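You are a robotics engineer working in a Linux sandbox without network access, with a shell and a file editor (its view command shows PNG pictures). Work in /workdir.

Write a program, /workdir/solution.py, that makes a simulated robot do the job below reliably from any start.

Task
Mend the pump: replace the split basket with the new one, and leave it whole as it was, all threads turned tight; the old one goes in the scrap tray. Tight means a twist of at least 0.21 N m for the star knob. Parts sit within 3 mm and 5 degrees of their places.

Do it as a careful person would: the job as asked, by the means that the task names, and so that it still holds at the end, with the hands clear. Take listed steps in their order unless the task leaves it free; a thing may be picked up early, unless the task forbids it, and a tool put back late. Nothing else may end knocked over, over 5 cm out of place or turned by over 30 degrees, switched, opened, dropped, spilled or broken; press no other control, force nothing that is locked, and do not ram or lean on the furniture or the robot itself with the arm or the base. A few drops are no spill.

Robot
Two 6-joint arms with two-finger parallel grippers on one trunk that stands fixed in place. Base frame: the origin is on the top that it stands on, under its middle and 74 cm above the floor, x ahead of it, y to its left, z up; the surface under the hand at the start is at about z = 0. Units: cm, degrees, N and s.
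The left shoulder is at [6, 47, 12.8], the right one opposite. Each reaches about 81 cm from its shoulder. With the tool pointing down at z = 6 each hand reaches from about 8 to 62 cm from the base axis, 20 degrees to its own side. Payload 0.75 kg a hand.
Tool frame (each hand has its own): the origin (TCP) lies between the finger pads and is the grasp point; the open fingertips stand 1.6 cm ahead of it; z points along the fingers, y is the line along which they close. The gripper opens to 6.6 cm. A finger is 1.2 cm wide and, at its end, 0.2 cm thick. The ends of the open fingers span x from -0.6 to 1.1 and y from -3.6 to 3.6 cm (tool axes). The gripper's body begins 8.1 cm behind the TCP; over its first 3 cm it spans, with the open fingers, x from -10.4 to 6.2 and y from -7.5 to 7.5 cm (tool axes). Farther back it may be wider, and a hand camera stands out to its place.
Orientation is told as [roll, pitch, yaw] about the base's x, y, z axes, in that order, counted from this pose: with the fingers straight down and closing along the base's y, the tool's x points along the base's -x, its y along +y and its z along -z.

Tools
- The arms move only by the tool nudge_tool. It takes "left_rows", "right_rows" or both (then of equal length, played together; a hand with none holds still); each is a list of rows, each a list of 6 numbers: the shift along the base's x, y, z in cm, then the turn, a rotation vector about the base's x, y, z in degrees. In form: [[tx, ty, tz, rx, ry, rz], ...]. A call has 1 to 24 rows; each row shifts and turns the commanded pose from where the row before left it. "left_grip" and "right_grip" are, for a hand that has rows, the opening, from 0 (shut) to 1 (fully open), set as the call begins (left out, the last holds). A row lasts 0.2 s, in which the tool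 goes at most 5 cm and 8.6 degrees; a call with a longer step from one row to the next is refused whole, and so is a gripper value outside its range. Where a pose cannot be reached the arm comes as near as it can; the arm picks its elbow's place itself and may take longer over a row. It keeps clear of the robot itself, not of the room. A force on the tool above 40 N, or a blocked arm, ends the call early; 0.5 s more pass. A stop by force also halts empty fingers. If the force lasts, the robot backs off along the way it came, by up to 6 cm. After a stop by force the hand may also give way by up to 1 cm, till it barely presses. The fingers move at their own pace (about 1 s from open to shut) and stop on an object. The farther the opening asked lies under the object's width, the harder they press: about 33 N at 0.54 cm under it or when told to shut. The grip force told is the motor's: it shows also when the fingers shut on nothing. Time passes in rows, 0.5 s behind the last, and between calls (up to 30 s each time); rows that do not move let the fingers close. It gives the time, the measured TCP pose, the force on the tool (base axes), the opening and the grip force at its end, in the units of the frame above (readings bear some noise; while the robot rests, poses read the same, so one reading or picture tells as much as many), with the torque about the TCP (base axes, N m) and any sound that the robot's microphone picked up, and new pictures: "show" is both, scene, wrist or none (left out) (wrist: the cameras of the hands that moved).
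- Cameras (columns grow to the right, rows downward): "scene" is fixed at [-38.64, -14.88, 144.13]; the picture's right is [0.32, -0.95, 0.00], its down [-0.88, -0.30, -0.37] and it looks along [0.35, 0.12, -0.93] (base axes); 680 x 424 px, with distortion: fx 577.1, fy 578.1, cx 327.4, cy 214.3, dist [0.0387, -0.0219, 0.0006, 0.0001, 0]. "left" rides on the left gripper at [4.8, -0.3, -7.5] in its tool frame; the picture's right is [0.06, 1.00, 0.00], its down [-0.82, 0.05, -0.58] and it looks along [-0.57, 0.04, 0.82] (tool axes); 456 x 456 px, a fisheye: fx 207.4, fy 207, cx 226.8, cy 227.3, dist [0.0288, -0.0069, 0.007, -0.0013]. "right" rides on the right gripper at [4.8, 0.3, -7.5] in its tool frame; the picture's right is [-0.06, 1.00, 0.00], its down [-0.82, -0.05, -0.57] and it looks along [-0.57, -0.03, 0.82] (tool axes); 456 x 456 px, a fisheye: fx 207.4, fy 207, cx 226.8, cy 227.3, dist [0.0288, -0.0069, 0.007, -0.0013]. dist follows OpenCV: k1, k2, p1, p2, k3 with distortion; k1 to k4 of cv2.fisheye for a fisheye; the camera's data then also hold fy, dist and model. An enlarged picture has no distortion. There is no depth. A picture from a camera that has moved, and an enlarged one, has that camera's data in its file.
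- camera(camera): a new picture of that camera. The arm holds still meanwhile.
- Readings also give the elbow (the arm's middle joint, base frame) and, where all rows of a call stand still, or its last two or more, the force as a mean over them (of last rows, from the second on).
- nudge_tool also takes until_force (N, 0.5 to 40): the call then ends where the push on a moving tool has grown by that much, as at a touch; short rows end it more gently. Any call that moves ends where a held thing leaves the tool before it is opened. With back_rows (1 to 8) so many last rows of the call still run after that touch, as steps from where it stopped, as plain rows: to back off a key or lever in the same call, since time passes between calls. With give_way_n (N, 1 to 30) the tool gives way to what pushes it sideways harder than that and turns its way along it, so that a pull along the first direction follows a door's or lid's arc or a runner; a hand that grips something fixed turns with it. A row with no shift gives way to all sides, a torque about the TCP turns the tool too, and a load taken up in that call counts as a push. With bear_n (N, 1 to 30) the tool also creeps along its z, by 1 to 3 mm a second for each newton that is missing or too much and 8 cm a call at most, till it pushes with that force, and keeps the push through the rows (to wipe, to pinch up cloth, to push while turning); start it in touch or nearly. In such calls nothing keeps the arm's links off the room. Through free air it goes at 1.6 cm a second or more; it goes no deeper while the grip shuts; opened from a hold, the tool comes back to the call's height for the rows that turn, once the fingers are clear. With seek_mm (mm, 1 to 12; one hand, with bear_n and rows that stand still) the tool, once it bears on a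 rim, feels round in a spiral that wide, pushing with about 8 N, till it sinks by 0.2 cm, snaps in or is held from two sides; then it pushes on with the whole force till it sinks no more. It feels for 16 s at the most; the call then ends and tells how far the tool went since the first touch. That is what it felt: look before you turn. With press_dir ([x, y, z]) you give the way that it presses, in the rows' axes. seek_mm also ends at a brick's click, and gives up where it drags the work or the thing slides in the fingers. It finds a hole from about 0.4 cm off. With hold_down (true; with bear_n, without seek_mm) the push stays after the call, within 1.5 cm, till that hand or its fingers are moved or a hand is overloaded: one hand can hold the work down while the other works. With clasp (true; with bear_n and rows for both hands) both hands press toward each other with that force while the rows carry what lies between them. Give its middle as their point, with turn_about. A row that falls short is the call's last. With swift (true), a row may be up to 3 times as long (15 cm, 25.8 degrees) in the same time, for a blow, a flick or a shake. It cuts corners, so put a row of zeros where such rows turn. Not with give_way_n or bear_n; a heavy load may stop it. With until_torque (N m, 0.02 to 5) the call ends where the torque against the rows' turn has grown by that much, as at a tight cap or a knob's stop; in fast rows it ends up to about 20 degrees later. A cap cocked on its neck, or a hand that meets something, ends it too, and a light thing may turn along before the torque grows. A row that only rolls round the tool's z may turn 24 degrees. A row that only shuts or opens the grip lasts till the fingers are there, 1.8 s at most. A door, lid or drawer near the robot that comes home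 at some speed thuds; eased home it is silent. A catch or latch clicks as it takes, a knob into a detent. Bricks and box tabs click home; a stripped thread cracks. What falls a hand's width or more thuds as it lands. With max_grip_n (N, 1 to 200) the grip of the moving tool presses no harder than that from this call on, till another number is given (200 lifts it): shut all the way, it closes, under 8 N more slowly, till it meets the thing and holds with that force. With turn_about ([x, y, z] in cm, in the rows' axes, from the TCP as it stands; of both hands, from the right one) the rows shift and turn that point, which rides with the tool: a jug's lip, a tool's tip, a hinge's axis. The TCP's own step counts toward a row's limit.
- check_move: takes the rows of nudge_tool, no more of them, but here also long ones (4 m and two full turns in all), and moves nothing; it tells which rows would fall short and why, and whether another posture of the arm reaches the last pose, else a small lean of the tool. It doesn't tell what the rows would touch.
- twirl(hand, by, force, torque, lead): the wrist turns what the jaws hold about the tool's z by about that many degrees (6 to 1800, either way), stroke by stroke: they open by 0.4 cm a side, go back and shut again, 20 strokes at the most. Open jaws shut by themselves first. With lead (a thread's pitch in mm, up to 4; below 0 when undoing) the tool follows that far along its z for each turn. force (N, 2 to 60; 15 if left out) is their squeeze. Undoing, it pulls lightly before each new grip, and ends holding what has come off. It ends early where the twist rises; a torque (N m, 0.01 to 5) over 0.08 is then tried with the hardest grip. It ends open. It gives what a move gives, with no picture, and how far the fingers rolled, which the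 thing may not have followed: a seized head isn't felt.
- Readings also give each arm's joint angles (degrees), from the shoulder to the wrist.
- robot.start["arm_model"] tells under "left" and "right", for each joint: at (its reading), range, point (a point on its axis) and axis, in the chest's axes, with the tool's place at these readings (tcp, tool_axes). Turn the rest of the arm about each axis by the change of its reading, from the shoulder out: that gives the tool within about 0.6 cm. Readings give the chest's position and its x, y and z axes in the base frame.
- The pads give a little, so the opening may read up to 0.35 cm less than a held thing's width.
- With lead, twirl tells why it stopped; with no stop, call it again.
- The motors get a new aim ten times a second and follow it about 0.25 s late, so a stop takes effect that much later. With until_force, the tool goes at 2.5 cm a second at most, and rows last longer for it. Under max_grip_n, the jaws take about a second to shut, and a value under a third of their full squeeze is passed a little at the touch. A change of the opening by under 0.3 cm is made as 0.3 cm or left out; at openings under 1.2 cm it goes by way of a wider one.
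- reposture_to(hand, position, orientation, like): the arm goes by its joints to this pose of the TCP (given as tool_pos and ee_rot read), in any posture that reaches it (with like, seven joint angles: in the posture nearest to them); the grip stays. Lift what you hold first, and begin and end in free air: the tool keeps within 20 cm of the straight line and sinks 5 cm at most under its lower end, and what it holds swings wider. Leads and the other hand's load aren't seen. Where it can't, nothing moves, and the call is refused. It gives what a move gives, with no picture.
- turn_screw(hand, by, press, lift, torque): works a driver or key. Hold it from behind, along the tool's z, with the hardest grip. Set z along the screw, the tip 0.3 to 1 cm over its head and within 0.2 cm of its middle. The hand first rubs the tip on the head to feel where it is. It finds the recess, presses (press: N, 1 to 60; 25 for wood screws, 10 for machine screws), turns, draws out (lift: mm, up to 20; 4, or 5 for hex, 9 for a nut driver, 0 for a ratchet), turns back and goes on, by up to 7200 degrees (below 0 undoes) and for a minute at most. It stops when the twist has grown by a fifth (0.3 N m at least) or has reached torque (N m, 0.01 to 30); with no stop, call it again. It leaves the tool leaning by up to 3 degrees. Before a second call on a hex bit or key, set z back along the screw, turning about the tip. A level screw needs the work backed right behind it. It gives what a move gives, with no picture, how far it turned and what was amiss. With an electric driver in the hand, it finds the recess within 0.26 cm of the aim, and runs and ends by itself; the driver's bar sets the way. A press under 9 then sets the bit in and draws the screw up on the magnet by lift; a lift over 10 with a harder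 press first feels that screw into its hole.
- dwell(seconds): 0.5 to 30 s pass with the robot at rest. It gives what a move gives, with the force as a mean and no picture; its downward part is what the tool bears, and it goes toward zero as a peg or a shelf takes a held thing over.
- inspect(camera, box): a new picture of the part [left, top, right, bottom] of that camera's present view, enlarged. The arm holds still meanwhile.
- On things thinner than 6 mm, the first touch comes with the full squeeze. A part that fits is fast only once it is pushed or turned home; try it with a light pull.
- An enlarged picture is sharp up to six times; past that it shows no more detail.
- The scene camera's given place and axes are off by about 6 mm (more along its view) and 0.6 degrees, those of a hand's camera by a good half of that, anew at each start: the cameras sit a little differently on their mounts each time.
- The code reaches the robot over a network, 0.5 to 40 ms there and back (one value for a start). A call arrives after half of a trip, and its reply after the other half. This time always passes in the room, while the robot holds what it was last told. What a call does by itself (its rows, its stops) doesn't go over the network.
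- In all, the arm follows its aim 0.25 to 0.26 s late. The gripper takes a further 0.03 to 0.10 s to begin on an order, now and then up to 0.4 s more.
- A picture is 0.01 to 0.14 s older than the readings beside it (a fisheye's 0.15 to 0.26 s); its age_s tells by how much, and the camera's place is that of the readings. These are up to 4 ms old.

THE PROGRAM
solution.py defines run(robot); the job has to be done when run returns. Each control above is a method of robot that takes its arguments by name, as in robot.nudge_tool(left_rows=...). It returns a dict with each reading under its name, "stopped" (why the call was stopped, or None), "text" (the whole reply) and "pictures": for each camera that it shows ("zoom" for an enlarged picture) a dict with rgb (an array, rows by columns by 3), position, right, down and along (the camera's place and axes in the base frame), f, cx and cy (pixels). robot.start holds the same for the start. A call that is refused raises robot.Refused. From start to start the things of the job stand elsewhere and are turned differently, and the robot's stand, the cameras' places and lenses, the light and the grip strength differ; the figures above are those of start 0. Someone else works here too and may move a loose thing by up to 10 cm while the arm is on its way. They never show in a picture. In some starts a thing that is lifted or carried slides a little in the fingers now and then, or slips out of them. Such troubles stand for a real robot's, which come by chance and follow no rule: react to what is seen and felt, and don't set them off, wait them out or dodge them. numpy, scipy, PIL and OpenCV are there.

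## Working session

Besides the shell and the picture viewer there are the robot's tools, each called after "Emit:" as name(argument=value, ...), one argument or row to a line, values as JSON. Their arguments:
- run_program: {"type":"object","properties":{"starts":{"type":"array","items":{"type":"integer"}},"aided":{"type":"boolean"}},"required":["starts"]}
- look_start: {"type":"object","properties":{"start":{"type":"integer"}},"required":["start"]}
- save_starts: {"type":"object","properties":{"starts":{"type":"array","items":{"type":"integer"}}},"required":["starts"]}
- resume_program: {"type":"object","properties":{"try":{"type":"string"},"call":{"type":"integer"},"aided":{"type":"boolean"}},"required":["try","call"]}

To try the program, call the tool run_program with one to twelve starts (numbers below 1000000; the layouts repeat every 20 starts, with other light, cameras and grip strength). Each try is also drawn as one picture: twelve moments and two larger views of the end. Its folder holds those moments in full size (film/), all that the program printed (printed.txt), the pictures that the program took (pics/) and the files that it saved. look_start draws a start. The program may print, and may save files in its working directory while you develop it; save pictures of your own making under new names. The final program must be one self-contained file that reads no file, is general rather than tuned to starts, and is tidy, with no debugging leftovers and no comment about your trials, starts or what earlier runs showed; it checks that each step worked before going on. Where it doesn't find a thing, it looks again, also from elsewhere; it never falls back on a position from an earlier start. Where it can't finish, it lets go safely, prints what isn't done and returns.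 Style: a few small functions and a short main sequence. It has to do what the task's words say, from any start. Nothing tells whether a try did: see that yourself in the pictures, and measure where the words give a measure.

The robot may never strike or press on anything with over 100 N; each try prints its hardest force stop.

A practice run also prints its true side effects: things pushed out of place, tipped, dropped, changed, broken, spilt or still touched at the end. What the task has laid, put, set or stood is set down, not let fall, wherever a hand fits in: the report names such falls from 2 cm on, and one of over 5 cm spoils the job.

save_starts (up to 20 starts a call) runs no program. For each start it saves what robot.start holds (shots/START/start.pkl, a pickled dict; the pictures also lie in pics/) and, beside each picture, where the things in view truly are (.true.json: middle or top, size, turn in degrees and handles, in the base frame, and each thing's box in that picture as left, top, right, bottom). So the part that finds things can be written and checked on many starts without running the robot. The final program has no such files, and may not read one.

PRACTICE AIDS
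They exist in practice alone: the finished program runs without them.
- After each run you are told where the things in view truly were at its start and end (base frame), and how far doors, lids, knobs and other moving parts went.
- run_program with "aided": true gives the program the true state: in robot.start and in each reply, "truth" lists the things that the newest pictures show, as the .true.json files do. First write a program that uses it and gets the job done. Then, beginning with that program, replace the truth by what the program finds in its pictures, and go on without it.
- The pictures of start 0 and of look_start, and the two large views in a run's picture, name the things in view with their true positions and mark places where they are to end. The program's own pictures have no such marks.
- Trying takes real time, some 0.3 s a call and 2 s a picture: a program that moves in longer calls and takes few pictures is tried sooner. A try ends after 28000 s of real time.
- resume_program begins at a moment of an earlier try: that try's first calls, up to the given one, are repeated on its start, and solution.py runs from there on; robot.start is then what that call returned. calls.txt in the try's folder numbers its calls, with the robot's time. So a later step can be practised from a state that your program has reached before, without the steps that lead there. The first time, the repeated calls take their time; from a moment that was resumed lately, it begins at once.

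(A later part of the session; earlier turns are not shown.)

Emit:
run_program(
  starts=[77,79,87,78,93,95],
  aided=true,
)

```text
start 77: the program ran to its end; ended at 1250 s after 911 calls; force stops 0; side effects: none; picture: runs/033_start77/film.png
truly, at the start (base frame, cm): new basket middle [22.2, 30.1, 4.0], turned 107.0 degrees; strainer lid middle [16.0, 4.0, 14.4], turned -90.0 degrees; star knob middle [16.0, 10.8, 15.1], turned -90.0 degrees; star knob middle [16.0, -2.8, 15.1], turned -90.0 degrees; poolpump scrap top [20.1, -21.7, 0.4], turned -75.0 degrees; pool pump middle [26.4, 4.0, 7.3], turned -90.0 degrees; pool pump leaflet middle [43.9, 38.0, 13.3], turned -89.0 degrees; scrap tray middle [20.1, -21.7, 1.4], turned -75.0 degrees
truly, at the end (base frame, cm): strainer lid middle [16.0, 4.1, 14.4], turned 89.0 degrees; star knob middle [10.7, 23.1, 1.8], turned -61.0 degrees; star knob middle [2.2, -24.0, 1.8], turned 120.0 degrees; split basket middle [21.3, -22.9, 4.4], turned -111.0 degrees; poolpump scrap top [20.1, -21.7, 0.4], turned -75.0 degrees; pool pump leaflet middle [43.9, 38.0, 13.3], turned -89.0 degrees; scrap tray middle [20.1, -21.7, 1.4], turned -75.0 degrees; pool pump middle [26.4, 4.0, 7.3], turned -90.0 degrees
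topple 0 [-1.6, 27.6, 2.6] 0 -80.0 took 46
Trouble: the right hand is held up.
topple 1 [9.8, -21.4, 1.8] 180 51.0 took 135
topple 2 [20.8, 19.1, 1.5] 90 77.0 took 158
topple 3 [-0.8, -16.7, 1.5] 90 41.0 took 131
topple 4 [13.9, 21.0, 1.8] 180 -4.0 took 133
The pump is mended.
t 1250 cpu 146 calls 911 pics 125

start 79: the program ran to its end; ended at 1134 s after 844 calls; force stops 0; side effects: none; picture: runs/033_start79/film.png
truly, at the start (base frame, cm): new basket middle [17.4, 20.1, 4.0], turned -142.0 degrees; strainer lid middle [16.0, 4.0, 14.4], turned -90.0 degrees; star knob middle [16.0, 10.8, 15.1], turned -90.0 degrees; star knob middle [16.0, -2.8, 15.1], turned -90.0 degrees; poolpump scrap top [22.9, -24.6, 0.4], turned -65.0 degrees; pool pump middle [26.4, 4.0, 7.3], turned -90.0 degrees; scrap tray middle [22.9, -24.6, 1.4], turned -65.0 degrees; pool pump leaflet middle [44.4, 37.5, 13.3], turned -93.0 degrees
truly, at the end (base frame, cm): strainer lid middle [16.0, 4.0, 14.4], turned 90.0 degrees; star knob middle [3.2, 21.0, 1.8], turned 151.0 degrees; star knob middle [2.4, -24.2, 1.8], turned 60.0 degrees; split basket middle [23.0, -24.3, 4.4], turned -105.0 degrees; poolpump scrap top [22.9, -24.6, 0.4], turned -65.0 degrees; pool pump leaflet middle [44.4, 37.5, 13.3], turned -93.0 degrees; scrap tray middle [22.9, -24.6, 1.4], turned -65.0 degrees; pool pump middle [26.4, 4.0, 7.3], turned -90.0 degrees
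topple 0 [0.8, 14.8, 2.6] 0 -95.0 took 48
topple 1 [-7.7, -31.5, 1.8] 180 4.0 took 126
topple 2 [15.6, 29.2, 1.5] 90 99.0 took 83
topple 3 [-0.4, -20.6, 1.8] 180 -149.0 took 117
topple 4 [0.8, 16.5, 1.8] 180 111.0 took 120
The pump is mended.
t 1134 cpu 114 calls 844 pics 115

start 87: the program ran to its end; ended at 1165 s after 883 calls; force stops 0; side effects: none; picture: runs/033_start87/film.png
truly, at the start (base frame, cm): new basket middle [12.8, 26.2, 4.0], turned 132.0 degrees; strainer lid middle [16.0, 4.0, 14.4], turned -90.0 degrees; star knob middle [16.0, 10.8, 15.1], turned -90.0 degrees; star knob middle [16.0, -2.8, 15.1], turned -90.0 degrees; poolpump scrap top [28.9, -28.5, 0.4], turned -100.0 degrees; pool pump middle [26.4, 4.0, 7.3], turned -90.0 degrees; pool pump leaflet middle [39.7, 36.2, 13.3], turned -78.0 degrees; scrap tray middle [28.9, -28.5, 1.4], turned -100.0 degrees
truly, at the end (base frame, cm): strainer lid middle [16.0, 4.1, 14.4], turned 91.0 degrees; star knob middle [0.9, 20.9, 1.8], turned -179.0 degrees; star knob middle [12.0, -19.6, 1.8], turned -59.0 degrees; split basket middle [29.2, -28.1, 4.4], turned -134.0 degrees; poolpump scrap top [28.9, -28.5, 0.4], turned -100.0 degrees; pool pump leaflet middle [39.7, 36.2, 13.3], turned -78.0 degrees; scrap tray middle [28.9, -28.5, 1.4], turned -100.0 degrees; pool pump middle [26.4, 4.0, 7.3], turned -90.0 degrees
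topple 0 [1.4, 14.4, 2.6] 0 53.0 took 89
topple 1 [7.8, -22.5, 1.8] 180 17.0 took 117
topple 2 [13.2, 14.6, 1.5] 90 -58.0 took 80
topple 3 [1.8, -15.9, 1.8] 180 160.0 took 132
topple 4 [4.3, 19.8, 1.8] 180 52.0 took 109
The pump is mended.
t 1165 cpu 127 calls 883 pics 121

start 78: the program ran to its end; ended at 1098 s after 826 calls; force stops 0; side effects: none; picture: runs/033_start78/film.png
truly, at the start (base frame, cm): new basket middle [25.2, 18.1, 4.0], turned -110.0 degrees; strainer lid middle [21.0, -1.0, 14.4], turned -90.0 degrees; star knob middle [21.0, 5.8, 15.1], turned -90.0 degrees; star knob middle [21.0, -7.8, 15.1], turned -90.0 degrees; poolpump scrap top [15.7, -21.8, 0.4], turned -58.0 degrees; pool pump middle [31.4, -1.0, 7.3], turned -90.0 degrees; scrap tray middle [15.7, -21.8, 1.4], turned -58.0 degrees; pool pump leaflet middle [51.4, 31.0, 13.3], turned -89.0 degrees
truly, at the end (base frame, cm): strainer lid middle [21.1, -1.0, 14.4], turned 90.0 degrees; star knob middle [13.5, 24.0, 1.8], turned 151.0 degrees; star knob middle [35.3, -17.6, 1.8], turned -151.0 degrees; split basket middle [15.8, -21.6, 4.4], turned -94.0 degrees; poolpump scrap top [15.7, -21.8, 0.4], turned -58.0 degrees; pool pump leaflet middle [51.4, 31.0, 13.3], turned -89.0 degrees; scrap tray middle [15.7, -21.8, 1.4], turned -58.0 degrees; garden sliding door middle [46.7, 76.3, 39.4], slid to 125.0 (shut 0.0, open 125.0)
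truly, parts that move: garden sliding door slides from 0 (shut) to 1250 (open) mm: 1250 at the start, 1250 to 1250 on the way, 1250 at the end
topple 0 [45.7, -31.6, 2.6] 0 49.0 took 44
topple 1 [-0.3, -21.0, 1.8] 180 81.0 took 118
topple 2 [8.2, 20.0, 1.5] 90 -18.0 took 114
topple 3 [40.3, -13.9, 1.5] 90 3.0 took 82
topple 4 [21.0, 26.2, 1.5] 90 8.0 took 118
The pump is mended.
t 1098 cpu 107 calls 826 pics 113

start 93: the program ran to its end; ended at 1160 s after 873 calls; force stops 0; side effects: none; picture: runs/033_start93/film.png
truly, at the start (base frame, cm): new basket middle [12.7, 21.6, 4.0], turned -178.0 degrees; strainer lid middle [16.0, 4.0, 14.4], turned -90.0 degrees; star knob middle [16.0, 10.8, 15.1], turned -90.0 degrees; star knob middle [16.0, -2.8, 15.1], turned -90.0 degrees; poolpump scrap top [21.8, -27.5, 0.4], turned -77.0 degrees; pool pump middle [26.4, 4.0, 7.3], turned -90.0 degrees; pool pump leaflet middle [43.6, 40.1, 13.3], turned -97.0 degrees; scrap tray middle [21.8, -27.5, 1.4], turned -77.0 degrees
truly, at the end (base frame, cm): strainer lid middle [16.0, 3.9, 14.4], turned 90.0 degrees; star knob middle [21.4, 32.1, 1.8], turned -148.0 degrees; star knob middle [2.5, -24.5, 1.8], turned -61.0 degrees; split basket middle [21.9, -27.1, 4.4], turned -106.0 degrees; poolpump scrap top [21.8, -27.5, 0.4], turned -77.0 degrees; pool pump leaflet middle [43.6, 40.1, 13.3], turned -97.0 degrees; scrap tray middle [21.8, -27.5, 1.4], turned -77.0 degrees; pool pump middle [26.4, 4.0, 7.3], turned -90.0 degrees
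truly, parts that move: garden sliding door slides from 0 (shut) to 1250 (open) mm: 1250 at the start, 1250 to 1250 on the way, 1250 at the end
topple 0 [2.4, 25.2, 2.6] 0 34.0 took 43
topple 1 [1.6, -18.5, 1.5] 90 -89.0 took 126
topple 2 [25.6, 38.7, 1.8] 180 114.0 took 167
topple 3 [-3.0, -24.7, 1.5] 90 129.0 took 88
topple 4 [22.2, 33.2, 1.8] 180 -174.0 took 135
The pump is mended.
t 1160 cpu 123 calls 873 pics 121

start 95: the program ran to its end; ended at 1086 s after 832 calls; force stops 2, the hardest at 43 N; side effects: none; picture: runs/033_start95/film.png
truly, at the start (base frame, cm): new basket middle [9.0, 20.2, 4.0], turned 83.0 degrees; strainer lid middle [16.0, 4.0, 14.4], turned -90.0 degrees; star knob middle [16.0, 10.8, 15.1], turned -90.0 degrees; star knob middle [16.0, -2.8, 15.1], turned -90.0 degrees; poolpump scrap top [9.4, -20.4, 0.4], turned -86.0 degrees; pool pump middle [26.4, 4.0, 7.3], turned -90.0 degrees; pool pump leaflet middle [41.8, 38.9, 13.3], turned -73.0 degrees; scrap tray middle [9.4, -20.4, 1.4], turned -86.0 degrees
truly, at the end (base frame, cm): strainer lid middle [16.0, 3.8, 14.4], turned 90.0 degrees; star knob middle [22.2, 23.0, 1.8], turned 59.0 degrees; star knob middle [27.6, -20.4, 1.8], turned 91.0 degrees; split basket middle [9.6, -20.3, 4.4], turned -74.0 degrees; poolpump scrap top [9.4, -20.4, 0.4], turned -86.0 degrees; pool pump leaflet middle [41.8, 38.9, 13.3], turned -73.0 degrees; scrap tray middle [9.4, -20.4, 1.4], turned -86.0 degrees; pool pump middle [26.4, 4.0, 7.3], turned -90.0 degrees
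topple 0 [25.6, 20.4, 2.6] 0 119.0 took 38
Trouble: the right hand was stopped: stopped in row 1 (right hand): the force on the tool passed its limit at 43 N (the readings are from after the stop); the commanded pose is now the measured one.
Trouble: the right hand was stopped: stopped in row 1 (right hand): the force on the tool passed its limit at 40 N (the readings are from after the stop); the commanded pose is now the measured one.
topple 1 [25.3, -14.2, 1.3] 73 -70.0 took 154
topple 2 [-0.2, 21.3, 1.3] 73 -73.0 took 85
topple 3 [34.6, -17.1, 1.3] 73 174.0 took 76
topple 4 [20.7, 15.0, 1.5] 90 165.0 took 84
The pump is mended.
t 1086 cpu 115 calls 832 pics 111
```

```bash
cd /workdir; wc -l src/*.py; ls runs | tail -20; cat build.py
```

```text
   94 src/a_poses.py
  115 src/b_shapes.py
  140 src/c_vision.py
  207 src/d_hand.py
  240 src/e_bench.py
  340 src/f_job.py
  108 src/z_dev.py
 1244 total
031_start64
031_start66
031_start70
031_start74
031_start76
031_start77
032_start60
032_start77
032_start78
032_start79
032_start83
032_start85
032_start87
032_start92
033_start77
033_start78
033_start79
033_start87
033_start93
033_start95
import sys,glob,re
args=dict(a.split('=') if '=' in a else (a,1) for a in sys.argv[1:])
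s=''.join(open(f).read() for f in sorted(glob.glob('/workdir/src/[a-y]_*.py')))
if 'final' in args:
    s=''.join(l for l in s.splitlines(True) if not l.rstrip().endswith('# dev'))
else:
    z=open('/workdir/src/z_dev.py').read()
    if 'resume' in args:
        r,k=args['resume'].split(':'); z=z.replace('RESUME = None',f'RESUME = ({r!r},{k})')
        import pickle; print('call',pickle.load(open(f'/workdir/runs/{r}/ck{k}.pkl','rb'))[0])
    if 'stop' in args: z=z.replace('STOP = None','STOP = '+args['stop'])
    s+=z
    if 'extra' in args: s+=open(args['extra']).read()
open(args.get('out','/workdir/solution.py'),'w').write(s); compile(s,'solution.py','exec'); print(len(s.splitlines()),'lines')
```

```bash
cd /workdir; cat src/a_poses.py src/b_shapes.py src/c_vision.py
```

```text
"""Replace the strainer basket of a pool pump.

Each hand first calibrates itself on the pump by matching a model's outlines in its camera.
Knobs and lid are then taken off and parked, the baskets are swapped, and the pump is closed again.
Units are cm, degrees, N and N m; poses are 4 x 4 matrices.
"""
from contextlib import suppress
from dataclasses import dataclass
from itertools import chain, islice, permutations, product

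import cv2
import numpy as np
from numpy.linalg import inv, norm
from scipy.spatial import ConvexHull
from scipy.spatial.transform import Rotation


class Failed(Exception):
    """A step did not work."""


# ---------------------------------------------------------------- poses

DOWN = np.diag([-1.0, 1.0, -1.0])  # tool axes with the fingers straight down
STILL = [0.0] * 6


def turn(vector):
    return Rotation.from_rotvec(vector, degrees=True).as_matrix()


def turn_of(matrix):
    return Rotation.from_matrix(matrix).as_rotvec(degrees=True)


def pose(place=(0, 0, 0), axes=np.eye(3)):
    T = np.eye(4)
    T[:3, :3], T[:3, 3] = axes, place
    return T


def level(x, y, z=0.0, yaw=0.0):
    return pose((x, y, z), turn([0, 0, yaw]))


def spun(T, yaw):
    """T turned about the vertical through its origin."""
    return pose(T[:3, 3], turn([0, 0, yaw]) @ T[:3, :3])


def pointing(place, yaw=0.0, lean=0.0):
    """A tool pose with the fingers down; with lean above zero the camera's side is the upper one."""
    return level(*place, yaw) @ pose(axes=turn([0, lean, 0]) @ DOWN)


def raised(T, height):
    return level(0, 0, height) @ T


def twist(six):
    return pose(six[:3], turn(six[3:]))


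def gap(A, B):
    """Shift and turn from A to B in A's own axes."""
    D = inv(A) @ B
    return np.r_[D[:3, 3], turn_of(D[:3, :3])]


def step(A, B):
    """Shift and turn from A to B in the base's axes."""
    return np.r_[B[:3, 3] - A[:3, 3], turn_of(B[:3, :3] @ A[:3, :3].T)]


def apply(T, points):
    return np.asarray(points) @ T[:3, :3].T + T[:3, 3]


def wrap(angle, period=360):
    return (angle + period / 2) % period - period / 2


def yaw_of(T):
    return np.degrees(np.arctan2(-T[0, 1], T[1, 1]))


def tilt_of(T):
    return np.degrees(np.arccos(np.clip(T[2, 2], -1, 1)))


def slopes(f, n, h=1e-3):
    """Jacobian at zero of a function of n numbers."""
    f0 = f(np.zeros(n))
    return np.array([(f(e) - f0) / h for e in np.eye(n) * h]).T


# ---------------------------------------------------------------- shapes

TABLE, DARK, GREY, WHITE, RED, GREEN, BLUE, TAN, HIDDEN = range(9)
COLOURS = {RED: (1, -0.5, -0.5), TAN: (1, 0, -1), GREEN: (-0.5, 1, -0.5), BLUE: (-1, 0, 1)}
PAIRS = {(BLUE, DARK): (0, 0, 1), (RED, TABLE): (0.5, -0.75, -0.75), (RED, BLUE): (0.5, -0.75, -0.75)}


def contrast(outer, inner):
    """Colour weights whose sum rises from a patch of one shade to one of another."""
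    if HIDDEN in (outer, inner):
        return np.zeros(3)
    for shade, weights in COLOURS.items():
        if shade in (outer, inner):
            weights = PAIRS.get((shade, outer + inner - shade), weights)
            return np.array(weights) * (int(outer == shade) - int(inner == shade))
    light = {DARK: 0, TABLE: 1, GREY: 1, WHITE: 2}
    return np.ones(3) * np.sign(light[outer] - light[inner]) / 3


CONTRAST = np.array([[contrast(a, b) for b in range(9)] for a in range(9)])


class Solid:
    """A convex piece of a thing; only sharp ones have their outline matched."""

    def __init__(self, shade, points, sharp=True):
        self.shade, self.points, self.sharp = shade, np.array(points, float), sharp
        hull = ConvexHull(self.points)
        self.facets = hull.equations
        self.planes = np.unique(hull.equations.round(6), axis=0)
        f, k = np.divmod(np.arange(3 * len(self.facets)), 3)
        self.sides = np.c_[f, hull.neighbors[f, k]]
        self.ends = np.c_[hull.simplices[f, (k + 1) % 3], hull.simplices[f, (k + 2) % 3]]

    def outline(self, eye, spacing):
        """Points on the outline as seen from eye, and the outline's direction there."""
        front = self.facets[:, :3] @ eye + self.facets[:, 3] > 0
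        a, b = self.points[self.ends[front[self.sides[:, 0]] & ~front[self.sides[:, 1]]].T]
        counts = np.ceil(norm(b - a, axis=1) / spacing).astype(int)
        share = np.concatenate([(np.arange(n) + 0.5) / n for n in counts] + [[]])
        along = np.repeat(b - a, counts, axis=0)
        return np.repeat(a, counts, axis=0) + along * share[:, None], along

    def hit(self, eye, rays):
        slope = rays @ self.planes[:, :3].T + 1e-12
        t = -(self.planes[:, :3] @ eye + self.planes[:, 3]) / slope
        enter, leave = np.where(slope < 0, t, 0).max(1), np.where(slope > 0, t, np.inf).min(1)
        return np.where(enter < leave, enter, np.inf)

    def distance(self, points):
        return (points @ self.planes[:, :3].T + self.planes[:, 3]).max(-1)


def box(shade, xs, ys, zs, sharp=True):
    return Solid(shade, list(product(xs, ys, zs)), sharp)


def drum(shade, radii, heights, at=(0, 0), axis="z", n=32, phase=0, sharp=True):
    a = np.arange(n) * 2 * np.pi / n + np.radians(phase)
    points = np.concatenate([np.c_[at[0] + r * np.cos(a), at[1] + r * np.sin(a), np.full(n, h)]
                             for r, h in zip(np.broadcast_to(radii, len(heights)), heights)])
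    return Solid(shade, points if axis == "z" else points[:, [2, 0, 1]], sharp)


def shifted(solids, T):
    return [Solid(s.shade, apply(T, s.points), s.sharp) for s in solids]


def hidden(solids):
    return [Solid(HIDDEN, s.points) for s in solids]


def basket(shade):
    return [drum(shade, 4.48, (4.8, 5)), drum(GREY, 3.75, (4.8, 5.02)), drum(HIDDEN, (3.1, 3.8), (0, 4.8)),
            drum(shade, 0.85, (6.4, 8), n=16)]


def fingers(width):
    tip = [(x, y, z) for z, xs, ys in ((1.6, (-0.14, 0.86), (0, 0.14)), (-3, (-1.75, 1.8), (0.44, 2.13)))
           for x in xs for y in ys]
    root = [(x, y, z) for z, xs, ys in ((-1.7, (-1.3, 1.7), (0.2, 1.8)), (-2.5, (-1.7, 2.3), (0.2, 2.6)),
                                        (-8, (-3.3, 2.6), (0.2, 4.2))) for x in xs for y in ys]
    return [Solid(shade, (np.array(points) + [0, width / 2, 0]) * [1, side, 1])
            for shade, points in ((DARK, tip), (HIDDEN, root)) for side in (1, -1)
            ] + [box(HIDDEN, (-10, 2), (-8, 8), (-11, -7.6))]


# The pump's origin is on the table under the strainer pot; its x points to the motor.
STUD_Y, STUD_TOP = 6.8, 14.45
PUMP = [box(DARK, (-4.95, 26.95), (-5.95, 5.95), (0, 1.1)),
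        drum(DARK, 5.2, (1, 12)), drum(DARK, 5.8, (11.2, 12.5)), box(DARK, (-1.05, 1.05), (-7.95, 7.95), (10.5, 12.5)),
        drum(RED, 5.36, (12.4, 12.52), n=48), drum(DARK, 5.01, (12.4, 12.54), n=48),
        *[drum(WHITE, 0.3, (12.5, STUD_TOP), (0, y), n=12) for y in (STUD_Y, -STUD_Y)],
        drum(DARK, 1.9, (-8.8, -4), (0, 7.45), "x"), drum(GREY, 2.41, (-8.55, -7.2), (0, 7.45), "x", 12),
        drum(DARK, (4.4, 5.66, 5.66), (6.9, 8.2, 13.4), (0, 6.8), "x"),
        drum(DARK, 5, (4, 25), (0, 6.8), "x", sharp=False), drum(DARK, (5.3, 5.3, 4.35), (23.5, 28.65, 29.7), (0, 6.8), "x"),
        box(DARK, (16.5, 23.8), (-3, 3), (10, 13.95), False), box(WHITE, (17.38, 23.04), (-2.42, 2.42), (13.95, 13.96)),
        drum(DARK, 1.9, (11, 14.55), (10.53, 0)), drum(GREY, 2.41, (12.95, 14.38), (10.53, 0), n=12)]
LID = [drum(BLUE, 5.8, (0.7, 1.47), n=48), drum(BLUE, 4.4, (0, 3.6), sharp=False),
       box(BLUE, (-2.6, 2.6), (-0.65, 0.65), (3.6, 5.2), False),
       *[box(BLUE, (-1.08, 1.08), (5.6 * side, 8 * side), (0.7, 1.47)) for side in (1, -1)],
       *[drum(DARK, 0.39, (1.45, 1.48), (0, y), n=16) for y in (STUD_Y, -STUD_Y)]]
KNOB = [drum(RED, 0.81, (0, 2.32), n=16), drum(RED, (1.45, 1.45, 1.25), (2.32, 3.4, 3.6), n=12),
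        *[drum(RED, (0.59, 0.59, 0.39), (2.32, 3.4, 3.6), turn([0, 0, a])[:2, 0] * 1.08, n=10, phase=a)
          for a in range(0, 360, 60)]]
TRAY = [box(GREEN, (-8.45, 8.45), (-7.45, 7.45), (0, 2.8))]
LEAFLET = [Solid(WHITE, [(x, y, z) for x, z in ((0, 0), (15.3, 26.5), (19.3, 0)) for y in (-21, 21)])]
PRINT = "994599659 934495589 954994499 999976588 992799399 352999399 926999699"  # how light it is at PRINT_POINTS
PRINT_POINTS = [(0.5 * up, y, 0.866 * up) for up in np.arange(22.5, 3, -3) for y in np.arange(4.5, -20, -3)]
ROBOT = [drum(DARK, (6, 5, 2), (0, 12, 30)), *[drum(DARK, (11.5, 11.5, 7), (0, 4, 18), (6, y)) for y in (47, -47)]]
PALM = list(product(np.linspace(-10.4, 6.2, 8), np.linspace(-7.5, 7.5, 7), (-8.1, -11.1)))
GRIPPER = [*PALM, *product((-4, 4), (-4, 4), (-14, -17, -20, -23)),
           *[(x, side * (2.8 - z / 2), z) for x, side, z in product((-1, 1), (1, -1), (1, -1, -3, -5, -7))]]


# ---------------------------------------------------------------- pictures

CELL = 0.4
GRID = np.stack(np.meshgrid(np.arange(-20, 66, CELL), np.arange(-58, 58, CELL), indexing="ij"), -1)


class View:
    def __init__(self, picture):
        self.rgb = cv2.GaussianBlur(picture["rgb"].astype(np.float32) / 255, (0, 0), 0.7)
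        self.f, self.c = np.array([picture["f"], picture["fy"]]), np.array([picture["cx"], picture["cy"]])
        self.k = [*picture["dist"][::-1], 1]

    def project(self, points):
        """Fisheye pixels of points given in the camera's axes."""
        x, y, z = np.moveaxis(points, -1, 0)
        r = np.hypot(x, y) + 1e-9
        t = np.arctan2(r, z)
        g = np.minimum(t, 1.5) * np.polyval(self.k, np.minimum(t, 1.5) ** 2) / r
        return np.stack([x * g, y * g], -1) * self.f + self.c

    def inside(self, uv):
        framed = ((uv > 2) & (uv < np.array(self.rgb.shape[1::-1]) - 3)).all(-1)
        return framed & (norm(uv - self.c, axis=-1) < 1.08 * self.f[0])

    def sample(self, uv):
        uv = uv.astype(np.float32)
        return cv2.remap(self.rgb, uv[..., 0], uv[..., 1], cv2.INTER_LINEAR, borderMode=cv2.BORDER_REPLICATE)


def cast(things, rays):
    """Distance and shade of what rays from the camera meet first; things are (solids, pose)."""
    far, shade = np.full(len(rays), 1e6), np.full(len(rays), TABLE)
    for solids, T in things:
        eye, local = inv(T)[:3, 3], rays @ T[:3, :3]
        for solid in solids:
            t = solid.hit(eye, local)
            shade[t < far] = solid.shade
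            far = np.minimum(far, t)
    return far, shade


def edges(view, solids, T, others, spacing):
    """Visible outline points of a thing: their places on it, pixels, normals and contrasts."""
    rows = []
    for solid in solids:
        if solid.sharp and solid.shade != HIDDEN:
            X, along = solid.outline(inv(T)[:3, 3], spacing)
            rows.append(np.c_[X, along, X - solid.points.mean(0), np.full(len(X), solid.shade)])
    rows = np.concatenate(rows)
    rows = rows[view.inside(view.project(apply(T, rows[:, :3])))]
    X, along, out, own = np.split(rows, [3, 6, 9], axis=1)
    P = apply(T, X)
    pixel = np.cross(P, along @ T[:3, :3].T)
    outward = np.sign((pixel * (out @ T[:3, :3].T)).sum(1))
    pixel *= (outward * norm(P, axis=1) / (norm(pixel, axis=1) + 1e-12) / view.f[0])[:, None]
    far, shade = cast([(solids, T), *others], np.concatenate([P + pixel * k for k in (-0.05, -2, 0.3, 2.5)]))
    far, shade = far.reshape(4, -1), shade.reshape(4, -1)
    weights, uv = CONTRAST[shade[2], shade[0]], view.project(P)
    normal = view.project(P + pixel) - uv
    ok = ((shade[0] == own[:, 0]) & (shade[0] == shade[1]) & (shade[2] == shade[3])
          & (far[0] > 0.93) & (far[2] > 0.99) & weights.any(1))
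    return X[ok], uv[ok], normal[ok] / norm(normal[ok], axis=1)[:, None], weights[ok]


def search(view, uv, normal, weights, reach):
    """Where along each normal the expected contrast lies, and how strong it is."""
    s = np.arange(-reach - 1, reach + 1.01, 0.5)
    value = (view.sample(uv[:, None] + normal[:, None] * s[:, None]) * weights[:, None]).sum(2)
    rise = value[:, 2:] - value[:, :-2]
    before, here, after, s = rise[:, :-2], rise[:, 1:-1], rise[:, 2:], s[2:-2]
    score = np.sqrt(np.maximum(here, 0)) * np.exp(-0.5 * (s / reach) ** 2) * (here >= before) * (here > after)
    best = np.arange(len(uv)), score.argmax(1)
    a, b, c, found = before[best], here[best], after[best], score[best] > 0
    return s[best[1]] + 0.25 * (a - c) / np.minimum(a - 2 * b + c, -1e-9) * found, b * found


def fit(view, solids, guess, spread, others, reaches, spacing, start=None):
    """Pose of a thing in the camera's axes by its outlines, its covariance, and the share that matched."""
    prior = inv(spread if np.ndim(spread) == 2 else np.diag(np.square(spread, dtype=float)))
    T = guess if start is None else start
    for reach in reaches:
        X, uv, normal, weights = edges(view, solids, T, others, spacing)
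        if len(X) < 25:
            return guess, inv(prior), 0.0
        shift, strength = search(view, uv, normal, weights, reach)
        target, clear = uv + normal * shift[:, None], np.clip((strength - 0.008) / 0.03, 0, 1)

        def miss(e):
            return ((view.project(apply(T @ twist(e), X)) - target) * normal).sum(1)

        J = slopes(miss, 6)
        for k in range(1, 7):
            r = miss(np.zeros(6))
            w = 0.25 * clear / (1 + (r / max(0.7, reach * 0.6 ** k)) ** 2) ** 2
            cov = inv(J.T @ (J * w[:, None]) + prior)
            T = T @ twist(-cov @ (J.T @ (w * r) + prior @ gap(guess, T)))
    INFO.update(uv=view.project(apply(T, X)), good=(clear > 0.3) & (abs(r) < 1))  # dev
    return T, cov, np.mean((clear > 0.3) & (abs(r) < 1))


def from_above(hand, view, height):
    """The picture laid out on GRID at a height, and which cells it shows."""
    P = apply(inv(hand.camera()), np.dstack([GRID, np.full(GRID.shape[:2], height)]))
    uv = view.project(P)
    seen = view.inside(uv)
    seen[seen] = cast(hand.blinds(), P[seen])[0] > 1
    return view.sample(uv), seen


def spots(hand, view, shade, height, radii, count, least=0.02):
    """Places where a disc or ring of that shade stands out most from what is round it."""
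    rgb, seen = from_above(hand, view, height)
    value, seen = rgb @ COLOURS.get(shade, np.ones(3) / 3) * seen, seen.astype(float)
    n = int(1.7 * radii[1] / CELL) + 1
    r = np.hypot(*np.mgrid[-n:n + 1, -n:n + 1]) * CELL

    def mean(inner, outer):
        kernel = ((r >= inner) & (r <= outer)).astype(float)
        return cv2.filter2D(value, -1, kernel) / np.maximum(cv2.filter2D(seen, -1, kernel), 0.3 * kernel.sum())

    around = mean(1.25 * radii[1], 1.7 * radii[1])
    if radii[0]:
        around = np.maximum(around, mean(0.4 * radii[0], 0.85 * radii[0]))
    eye = hand.camera()[:3, 3]
    score = (mean(*radii) - around) * seen * (norm(GRID - eye[:2], axis=2) < 1.6 * eye[2])
    places = []
    while len(places) < count and score.max() > least:
        places.append(GRID[np.unravel_index(score.argmax(), score.shape)])
        score[norm(GRID - places[-1], axis=2) < 2 * radii[1]] = 0
    return places


def bare_table(hand, view):
    """For each cell of GRID, how far the plain surface round it reaches."""
    rgb, seen = from_above(hand, view, 0)
    light = np.log(cv2.GaussianBlur(rgb.mean(2), (0, 0), 1) + 0.05)
    plain = seen & (np.hypot(*np.gradient(light)) < 0.03)
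    return cv2.distanceTransform(np.pad(plain, 1).astype(np.uint8), cv2.DIST_L2, 5)[1:-1, 1:-1] * CELL
```

```bash
cd /workdir; cat src/d_hand.py src/e_bench.py
```

```text
# ---------------------------------------------------------------- arms

JOINTS = [0, 1, 3, 4, 5, 6]
PLAY = np.array([0.25, 0.55, 0.35, 0.07, 0.05, 0.27])   # how far each joint trails its aim
SMALL = np.array([0.03, 0.04, 0.05, 0.08, 0.06, 0.15])  # joint moves not worth making
OPEN, WRIST, REACH = 6.6, (0, 0, -20), 58.5
TRAVEL = 24.5  # height of the tool at which any load clears the pump
TOUCH = 10     # upward force that is more than the joints' friction


class Hand:
    """An arm with its camera.

    error is what a Kalman filter has learnt from pictures: six joint offsets, six numbers for the
    camera's seat, and the pump's x, y and yaw.
    """

    def __init__(self, robot, side):
        self.robot, self.side, self.outward = robot, side, 1 if side == "left" else -1
        model, chest = robot.start["arm_model"][side], np.array(robot.start["chest position"])
        self.q0, self.points = np.array(model["at"])[JOINTS], np.array(model["point"])[JOINTS] + chest
        self.axes = np.array([axis / norm(axis) for axis in np.array(model["axis"])[JOINTS]])
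        self.T0 = pose(model["tcp"] + chest, turn(turn_of(np.array(model["tool_axes"]).T)))
        self.shoulder = np.array([6, 47 * self.outward, 12.8])
        self.error = np.zeros(15)
        self.cov = np.diag(np.square([0.1, 1, 1, 3, 3, 4, 0.3, 0.3, 0.4, 0.35, 0.35, 0.35, 0, 0, 0]))
        self.slack, self.aim = np.zeros(6), DOWN
        self.load, self.grip, self.makeshift = None, None, False
        self.bare, self.mishaps = np.zeros(GRID.shape[:2]), []
        self.read(robot.start)
        camera = robot.start["pictures"][side]
        axes = np.array([camera["right"], camera["down"], camera["along"]]).T
        self.seat = inv(self.told) @ pose(camera["position"], turn(turn_of(axes)))

    def forward(self, q):
        """The tool's pose at these joint angles, and its Jacobian."""
        T, axes, points = np.eye(4), [], []
        for point, axis, R in zip(self.points, self.axes, turn(self.axes * (q - self.q0)[:, None])):
            points.append(apply(T, point))
            axes.append(T[:3, :3] @ axis)
            T = T @ pose(point - R @ point, R)
        T = T @ self.T0
        return T, np.c_[np.radians(np.cross(axes, T[:3, 3] - points)), axes].T

    def inverse(self, T, q):
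        for _ in range(40):
            now, J = self.forward(q)
            e = step(now, T)
            if abs(e).max() < 1e-3:
                break
            dq = np.linalg.solve(J.T @ J + 1e-5 * np.eye(6), J.T @ e)
            q = q + dq * min(1, 15 / abs(dq).max())
        return wrap(q)

    def read(self, reply):
        side = self.side
        axes = Rotation.from_euler("xyz", reply[side + "_ee_rot"], degrees=True).as_matrix() @ DOWN
        self.told = pose(reply[side + "_tool_pos"], axes)
        self.q = self.inverse(self.told, np.array(reply[side + "_joint angles"])[JOINTS])
        self.width, self.moment = reply[side + "_width"], reply[side + "_moment"][2]
        self.push = reply[side + "_contact_force"][2]

    def tool(self, change=0.0):
        return self.forward(self.q + (self.error + change)[:6])[0]

    def mount(self, change=0.0):
        return self.seat @ twist((self.error + change)[6:12])

    def camera(self, change=0.0):
        return self.tool(change) @ self.mount(change)

    def pump(self, change=0.0):
        x, y, yaw = (self.error + change)[12:]
        return level(x, y, 0, yaw)

    def blinds(self, but=None):
        """What hides part of the camera's view, in its axes."""
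        held = [] if self.load in (None, but) else [(hidden(self.load.solids), inv(self.mount()) @ self.grip)]
        return [(hidden(fingers(self.width)), inv(self.mount())), *held]

    def stretch(self, T):
        return norm(apply(T, WRIST) - self.shoulder)

    def within_reach(self, T):
        inward = self.shoulder[:2] - T[:2, 3]
        while self.stretch(T) > REACH and norm(self.shoulder[:2] - T[:2, 3]) > 10:
            T = level(*0.3 * inward / norm(inward)) @ T
        return T

    def aloft(self, T):
        """The pose above T at the travelling height, with the fingers straight down if they reach."""
        T = raised(T, max(0, TRAVEL - T[2, 3]))
        straight = pointing(T[:3, 3], yaw_of(T))
        return straight if self.stretch(straight) < REACH else self.within_reach(T)

    def bearing(self, T):
        x, y, _ = T[:3, 3] - self.shoulder
        return np.degrees(np.arctan2(y, x))

    def wrist(self, T):
        """How far the last joint is from its middle at that pose, anticlockwise as seen from above."""
        return wrap(yaw_of(T) - self.bearing(T @ pose(WRIST)))

    def joints(self, T):
        return self.inverse(T, self.q + self.error[:6]) - self.error[:6]

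    def rows(self, start, goal, stride):
        """Rows along a straight line that turn the tool the way its joints can."""
        a, b = self.forward(start)[0][:3, 3], self.forward(goal)[0][:3, 3]
        rows = np.full((1, 6), np.inf)
        n = int(norm(b - a) / stride)
        while norm(rows[:, 3:], axis=1).max() > 2.3 * stride:
            n += 1 + n // 4
            way = [pose(a + (b - a) * t, self.forward(start + (goal - start) * t)[0][:3, :3])
                   for t in np.linspace(0, 1, n + 1)]
            rows = np.array([step(A, B) for A, B in zip(way, way[1:])])
        return rows

    def can_pass(self, poses):
        joints = [self.q, *map(self.joints, poses)]
        rows = np.concatenate([self.rows(a, b, 25) for a, b in zip(joints, joints[1:])])
        return "every row is in reach" in self.robot.check_move(**{self.side + "_rows": rows.tolist()})

    def nudge(self, rows, opening=None, **options):
        options[self.side + "_rows"] = np.array(rows, float).tolist()
        if opening is not None:
            options[self.side + "_grip"] = float(np.clip(opening / OPEN, 0, 1))
        reply = self.robot.nudge_tool(**options)
        self.read(reply)
        for row in rows:
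            self.aim = turn(row[3:]) @ self.aim
        if reply["stopped"]:
            self.aim, self.slack = self.told[:3, :3], np.zeros(6)
        if self.load and self.width < 0.4 * self.load.width:
            part, self.load = self.load, None
            raise Failed(f"the {part.name} slipped out of the fingers")
        return reply

    def roll(self, by, stride=23, **options):
        """Turn the last joint alone, anticlockwise as seen from above."""
        n = int(abs(by) / stride) + 1
        return self.nudge([np.r_[0, 0, 0, -self.aim[:, 2] * by / n]] * n, **options)

    def move(self, T, **options):
        """Go straight to T, first taking up the play of the joints that turn round."""
        start, goal = self.q, self.joints(T)
        way = np.where(abs(goal - start) > SMALL, np.sign(goal - start), self.slack)
        extra = 0.9 * (way - self.slack) * PLAY
        rows = self.rows(start + extra, goal + extra, 3)
        rows[0] += step(self.forward(start)[0], self.forward(start + extra)[0])
        for k in range(0, len(rows), 24):
            stopped = self.nudge(rows[k:k + 24], **options)["stopped"]
            if stopped:
                raise Failed(f"the {self.side} hand was stopped: {stopped}")
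        rest = np.clip(self.slack + (goal + extra - self.q) / PLAY, -1, 1)
        self.slack = np.where(abs(self.q - start) > 1.5 * PLAY, way, rest)

    def travel(self, T, **options):
        """Go to T, by way of the travelling height unless T is straight above or below."""
        e = step(self.tool(), T)
        for P in (self.aloft(self.tool()), self.aloft(T), T) if norm(e[:2]) > 2 or norm(e[3:]) > 35 else (T,):
            if norm(step(self.tool(), P)) > 0.5 or P is T:
                self.move(P, **options)

    def settle(self, T, within=0.1):
        """Close in on T by the readings."""
        for tries in range(9):
            e = step(self.tool(), T)
            if norm(e[:2]) < within and abs(e[2]) < 0.1 + 1.5 * within and norm(e[3:]) < 8 * within:
                break
            if tries > 1 and e[2] < -0.5 and self.push > TOUCH or tries > 3 and norm(e[:3]) > 1:
                raise Failed(f"the {self.side} hand is held up")
            self.move(T)

    def shift(self, up):
        """Move up by that much, and tell how far the hand really went."""
        before = self.tool()
        self.move(raised(before, up))
        return self.tool()[2, 3] - before[2, 3]

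    def sink(self, T):
        """Lower the load to T or till something bears it, and tell how far above T it is then."""
        above = [np.inf, np.inf, np.inf, self.tool()[2, 3] - T[2, 3]]
        while 0 < above[-1] < above[-4] - 0.15 and self.push < TOUCH:
            self.move(raised(T, max(above[-1] - 0.4, -0.2)))
            above.append(self.tool()[2, 3] - T[2, 3])
        if above[-1] > 0:
            self.shift(0.2)
        return above[-1]

    def picture(self):
        return View(self.nudge([STILL], show="wrist")["pictures"][self.side])

    def sight(self, view, solids, seen_as, others, reaches, spacing, least, start=None):
        """Correct error by a thing whose pose in the camera's axes is seen_as(change of error)."""
        guess = seen_as(0.0)
        J = slopes(lambda e: gap(guess, seen_as(e)), len(self.error))
        spread = J @ self.cov @ J.T + 1e-6 * np.eye(6)
        T, cov, share = fit(view, solids, guess, spread, others, reaches, spacing, start)
        if share < least:
            return False
        gain = self.cov @ J.T @ inv(spread)
        self.error = self.error + gain @ gap(guess, T)
        self.cov = self.cov - gain @ (spread - cov) @ gain.T
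        return True


# ---------------------------------------------------------------- what is where

LOOKOUTS = [(20, 24, 33, 0), (6, 24, 30, 0), (24, 12, 28, 0), (28, 26, 33, -110), (16, 26, 33, 70), (4, 26, 33, -170)]
MATCH, FOLLOW = 0.65, 0.45  # share of its outline that shows a thing: one that is sought, one that is followed
NEAR, WIDE = (8, 5, 3, 2), (20, 20, 14, 10, 6, 3, 2)  # pixels within which it is sought, round by round


@dataclass(eq=False)
class Part:
    name: str
    solids: list
    mark: tuple = ()          # shade, height and radii of the patch that it is spotted by
    period: int = 360         # it may be gripped and fitted turned by any multiple of this
    hold: float = 0           # height above its foot at which it is gripped
    width: float = 0          # its width there
    entry: tuple = ()         # heights above its seat at which it is lined up
    seat: np.ndarray = None   # its pose on the pump
    fitted: bool = False
    tilts: tuple = (0,)       # tilts at which it can rest on the table
    place: np.ndarray = None  # where it last stood on the table, or the room kept for it there


class Bench:
    def __init__(self, robot):
        self.hands = [Hand(robot, side) for side in ("left", "right")]
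        self.knobs = [Part(f"{side} star knob", KNOB, (RED, 2.9, (0, 1.6)), 60, 3.8, 2.8, (4.7, 1.6), level(0, y, 13.3), True, (0, 73, 90, 180))
                      for side, y in (("left", STUD_Y), ("right", -STUD_Y))]
        self.lid = Part("lid", LID, (BLUE, 1.5, (0, 5.8)), 360, 5.35, 1.3, (4.7, 2.35), level(0, 0, 11.8), True)
        self.old, self.new = [Part(name, basket(shade), (shade, 5, (3.7, 4.5)), 15, 7.2, 1.6, (10.5, 6.8, 1.5), level(0, 0, 6.7), fitted)
                              for name, shade, fitted in (("split basket", TAN, True), ("new basket", WHITE, False))]
        self.tray = Part("scrap tray", TRAY, (GREEN, 1.5, (0, 7)))
        self.leaflet = Part("leaflet", LEAFLET)
        self.parts = [*self.knobs, self.lid, self.old, self.new, self.tray, self.leaflet]

    def pump(self, but=None):
        outside = [part for part in (self.lid, *self.knobs) if part.fitted and part is not but]
        return PUMP + [solid for part in outside for solid in shifted(part.solids, part.seat)]

    def room(self, hand, points, but):
        """How far the points are from the nearest known thing."""
        loose = [(part.solids, part.place) for part in self.parts if part.place is not None and part is not but]
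        things = [(self.pump(but), hand.pump()), (ROBOT, np.eye(4)), *loose]
        return np.min([solid.distance(apply(inv(T), points)) for solids, T in things for solid in solids], axis=0)

    def use(self, hand):
        """Get the other hand out of this one's way."""
        for other in self.hands:
            if other is not hand:
                rest(other)
        return hand

    def nearest(self, part):
        """The hands, the one nearer to the part first."""
        return sorted(self.hands, key=lambda hand: norm(where(hand, part)[:2, 3] - hand.shoulder[:2]))


def where(hand, part):
    return hand.pump() @ part.seat if part.fitted else part.place


def station(hand, x, y, z, yaw):
    """A tool pose on the hand's own side."""
    return pointing((x, y * hand.outward, z), yaw * hand.outward)


def rest(hand):
    T = station(hand, 24, 38, 32, 0)
    if norm(step(hand.tool(), T)[:3]) > 3:
        hand.travel(T)


def views(hand):
    """Pictures from one lookout after another."""
    for lookout in LOOKOUTS:
        hand.travel(station(hand, *lookout), opening=None if hand.load else OPEN)
        yield hand.picture()


def measure(bench, hand, view, part, guess, spread, reaches=(12, *NEAR), about=None):
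    """A part's pose near a guess, and the share of its outline that was found.

    spread is how far it may have shifted and turned, in the base's axes or those of the pose about.
    """
    about = pose(guess[:3, 3]) if about is None else about
    J = slopes(lambda e: gap(guess, about @ twist(e) @ inv(about) @ guess), 6) * spread
    eye, others = inv(hand.camera()), hand.blinds(but=part)
    if part not in (bench.old, bench.new):  # these show inside the pot, which the model takes as solid
        others.append((bench.pump(but=part), eye @ hand.pump()))
    T, _, share = fit(view, part.solids, eye @ guess, J @ J.T, others, reaches, 0.1 if part in bench.knobs else 0.2)
    return inv(eye) @ T, share


def see_pump(bench, hand, view, reaches, start=None):
    hand.cov += np.diag(np.square([0.1] * 6 + [0] * 6 + [0.05, 0.05, 0.2]))
    return hand.sight(view, bench.pump(), lambda e: inv(hand.camera(e)) @ hand.pump(e), hand.blinds(), reaches, 0.3, FOLLOW if reaches is NEAR else MATCH - 0.05, start)


def see_load(bench, hand, view):
    """Correct the grip by how the load sits in the fingers."""
    T, share = measure(bench, hand, view, hand.load, hand.tool() @ hand.grip, (0.3, 0.1, 0.3, 1, 4, 1.5), about=hand.tool())
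    if share > FOLLOW:
        hand.grip = inv(hand.tool()) @ T
    return share > FOLLOW


def look_at_pump(bench, hand):
    view = hand.picture()
    if not (see_pump(bench, hand, view, NEAR) or see_pump(bench, hand, view, WIDE)):
        find_pump(bench, hand, [hand.error[12:] + (x, y, 0) for x, y in product(range(-10, 11, 4), repeat=2)])
        raise Failed("the pump was not where it had been")
    return view


def find_pump(bench, hand, places=()):
    """Roughly: at one of those places, or by a pair of red spots as far apart as its knobs."""
    for view in views(hand):
        pairs = permutations(spots(hand, view, RED, 16.8, (0, 1.6), 4), 2)
        spotted = [(*(a + b) / 2, np.degrees(np.arctan2(b[0] - a[0], a[1] - b[1])))
                   for a, b in pairs if abs(norm(a - b) - 2 * STUD_Y) < 6]
        starts = [inv(hand.camera()) @ level(x, y, 0, yaw) for x, y, yaw in (*spotted, *places)]
        fits = [fit(view, bench.pump(), T, (2, 2, 2, 5, 5, 5), hand.blinds(), WIDE, 0.5) for T in starts]
        T, _, share = max(fits, key=lambda f: f[2], default=(None, None, 0))
        if share > 0.75:
            hand.error[12:] = *(hand.camera() @ T)[:2, 3], yaw_of(hand.camera() @ T)
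            hand.cov[12:, 12:] += np.diag([100, 100, 900])
            if see_pump(bench, hand, view, NEAR, T):
                return
    raise Failed(f"the {hand.side} hand cannot find the pump")


def calibrate(bench, hand):
    """Learn the hand's errors from the pump, seen from several sides, and from its own fingers."""
    find_pump(bench, hand)
    over = hand.within_reach(hand.pump() @ station(hand, 0, STUD_Y, TRAVEL, 0))
    hand.travel(hand.tool() @ twist(0.4 * gap(hand.tool(), over)))
    see_pump(bench, hand, hand.picture(), WIDE)
    pictures = []
    for yaw in (0, 50, -70, 25, -35, -110):
        hand.travel(hand.within_reach(hand.pump() @ station(hand, 0, STUD_Y, TRAVEL, yaw)))
        view = hand.picture()
        if see_pump(bench, hand, view, WIDE):
            pictures.append(view.rgb)
        if len(pictures) >= 3:
            view.rgb = np.max(pictures, axis=0)  # only the fingers are dark in all of them
            if hand.sight(view, fingers(hand.width), lambda e: inv(hand.mount(e)), [], WIDE[2:], 0.1, 0.75):
                return
    raise Failed(f"the {hand.side} hand cannot be calibrated")


def resting(part, tilt):
    """The part's pose on the table at that tilt, with its mark over the origin."""
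    R = turn([tilt, 0, 0])
    lowest = min((solid.points @ R[2]).min() for solid in part.solids)
    return pose((0, -R[1, 2] * part.mark[1], -lowest), R)


def guesses(bench, hand, view, part, floors):
    """Poses in which a part may rest, at those heights, on patches of its colour that no known thing accounts for."""
    shade, height, radii = part.mark
    last, eye = 0 if part.place is None else yaw_of(part.place), hand.camera()[:3, 3]
    for floor, tilt in product(floors, part.tilts):
        T, span, rolls = raised(resting(part, tilt), floor), min(part.period, 180), [0]
        if tilt % 180:  # a knob on its side lies on two of its lobes or on one
            span, rolls = 360, [0, 30]
        yaws = [last + yaw for yaw in range(-180, 180, 10 if part is bench.lid else 30) if wrap(yaw, span) == yaw]
        z = apply(T, (0, 0, height))[2]
        clear = (spot for spot in spots(hand, view, shade, z, radii, 8, 0.12 if shade == RED else 0.02)
                 if bench.room(hand, np.linspace((*spot, z), eye), part).min() > 0.8)
        for spot, yaw, roll in product(islice(clear, 3), yaws, rolls):
            yield level(*spot, 0, yaw) @ T @ level(0, 0, 0, roll)


def locate(bench, hand, view, part, candidates, reaches=(12, *NEAR), askew=False):
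    """Note the part's place if the picture shows it near one of the candidate poses."""
    spread = (*((2, 2, 1.5, 12, 12) if askew else (1, 1, 0.4, 1, 1)), 0.1 if part.period == 15 else 12)
    found = [(guess, *measure(bench, hand, view, part, guess, spread, reaches)) for guess in candidates]
    guess, T, share = max(found, key=lambda f: f[2], default=(None, None, 0))
    if share > MATCH:
        part.place = T if askew else pose(T[:3, 3], spun(guess, step(guess, T)[5])[:3, :3])
        part.fitted = False
    return share > MATCH


def find(bench, hands, part, missed_in=None):
    """Look for a part from one place after another; one that has gone missing may lie askew or on the pump."""
    for hand in hands:
        for view in chain([missed_in] if missed_in else [], views(bench.use(hand))):
            reaches = WIDE if view is missed_in else (12, *NEAR)
            if locate(bench, hand, view, part, guesses(bench, hand, view, part, [0]), reaches):
                return
            if missed_in and locate(bench, hand, view, part, guesses(bench, hand, view, part, [1, 13]), WIDE, True):
                return
    raise Failed(f"the {part.name} is not to be found")


def see_leaflet(bench, hand, view):
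    """Note where the leaflet stands if the picture shows its print."""
    shades = np.array([*PRINT.replace(" ", "")], float)
    shades -= shades.mean()
    places, best = np.array(list(product(range(15, 60), range(-50, 50), [0]))), 0.7
    for yaw in range(-30, 31, 3):
        points = apply(level(0, 0, 0, yaw), PRINT_POINTS) + places[:, None]
        light = view.sample(view.project(apply(inv(hand.camera()), points))).mean(2)
        score = light @ shades / norm(shades) / (norm(light - light.mean(1, keepdims=True), axis=1) + 0.05)
        if score.max() > best:
            best, bench.leaflet.place = score.max(), level(*places[score.argmax()], yaw)


def bare_maps(bench, hand):
    """The hand's map of the bare table, filled in from one lookout after another."""
    if hand.load:
        yield hand.bare
    for seen, view in enumerate(views(hand)):
        hand.bare = np.maximum(hand.bare, bare_table(hand, view))
        see_leaflet(bench, hand, view)
        if seen:
            yield hand.bare


def free_place(bench, hand, part):
    """A pose on the bare table, clear of all else, at which the hand can leave a part as upright as may be."""
    grip = hand.grip if hand.load else proper_grip(hand, part)
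    poses = [resting(part, tilt) for tilt in part.tilts]
    T = max(poses, key=lambda T: (abs((T @ inv(grip))[2, 1]) < 0.15, min(apply(T @ inv(grip), PALM)[:, 2].min(), 0.8)))
    radius = max(norm(apply(T, solid.points)[:, :2], axis=1).max() for solid in part.solids)
    off = norm(GRID - station(hand, 16, 21, 0, 0)[:2, 3], axis=2)
    near = off < 26
    cells = GRID[near]
    for bare in bare_maps(bench, hand):
        spare = np.minimum(bare[near], bench.room(hand, np.c_[cells, np.ones(len(cells))], part) - 2) - radius
        for margin, yaw_step, cell_step in ((2, 30, 4), (0.8, 15, 2.5)):
            score = np.where(spare > margin / 2, np.minimum(spare, 7) - 0.15 * off[near], -np.inf)
            while np.isfinite(score.max()):
                cell = cells[score.argmax()]
                with suppress(Failed):
                    return handy(bench, hand, part, level(*cell) @ T, grip, yaw_step, parking=margin)
                score[norm(cells - cell, axis=1) < cell_step] = -np.inf
    raise Failed(f"there is no room for the {part.name}")
```

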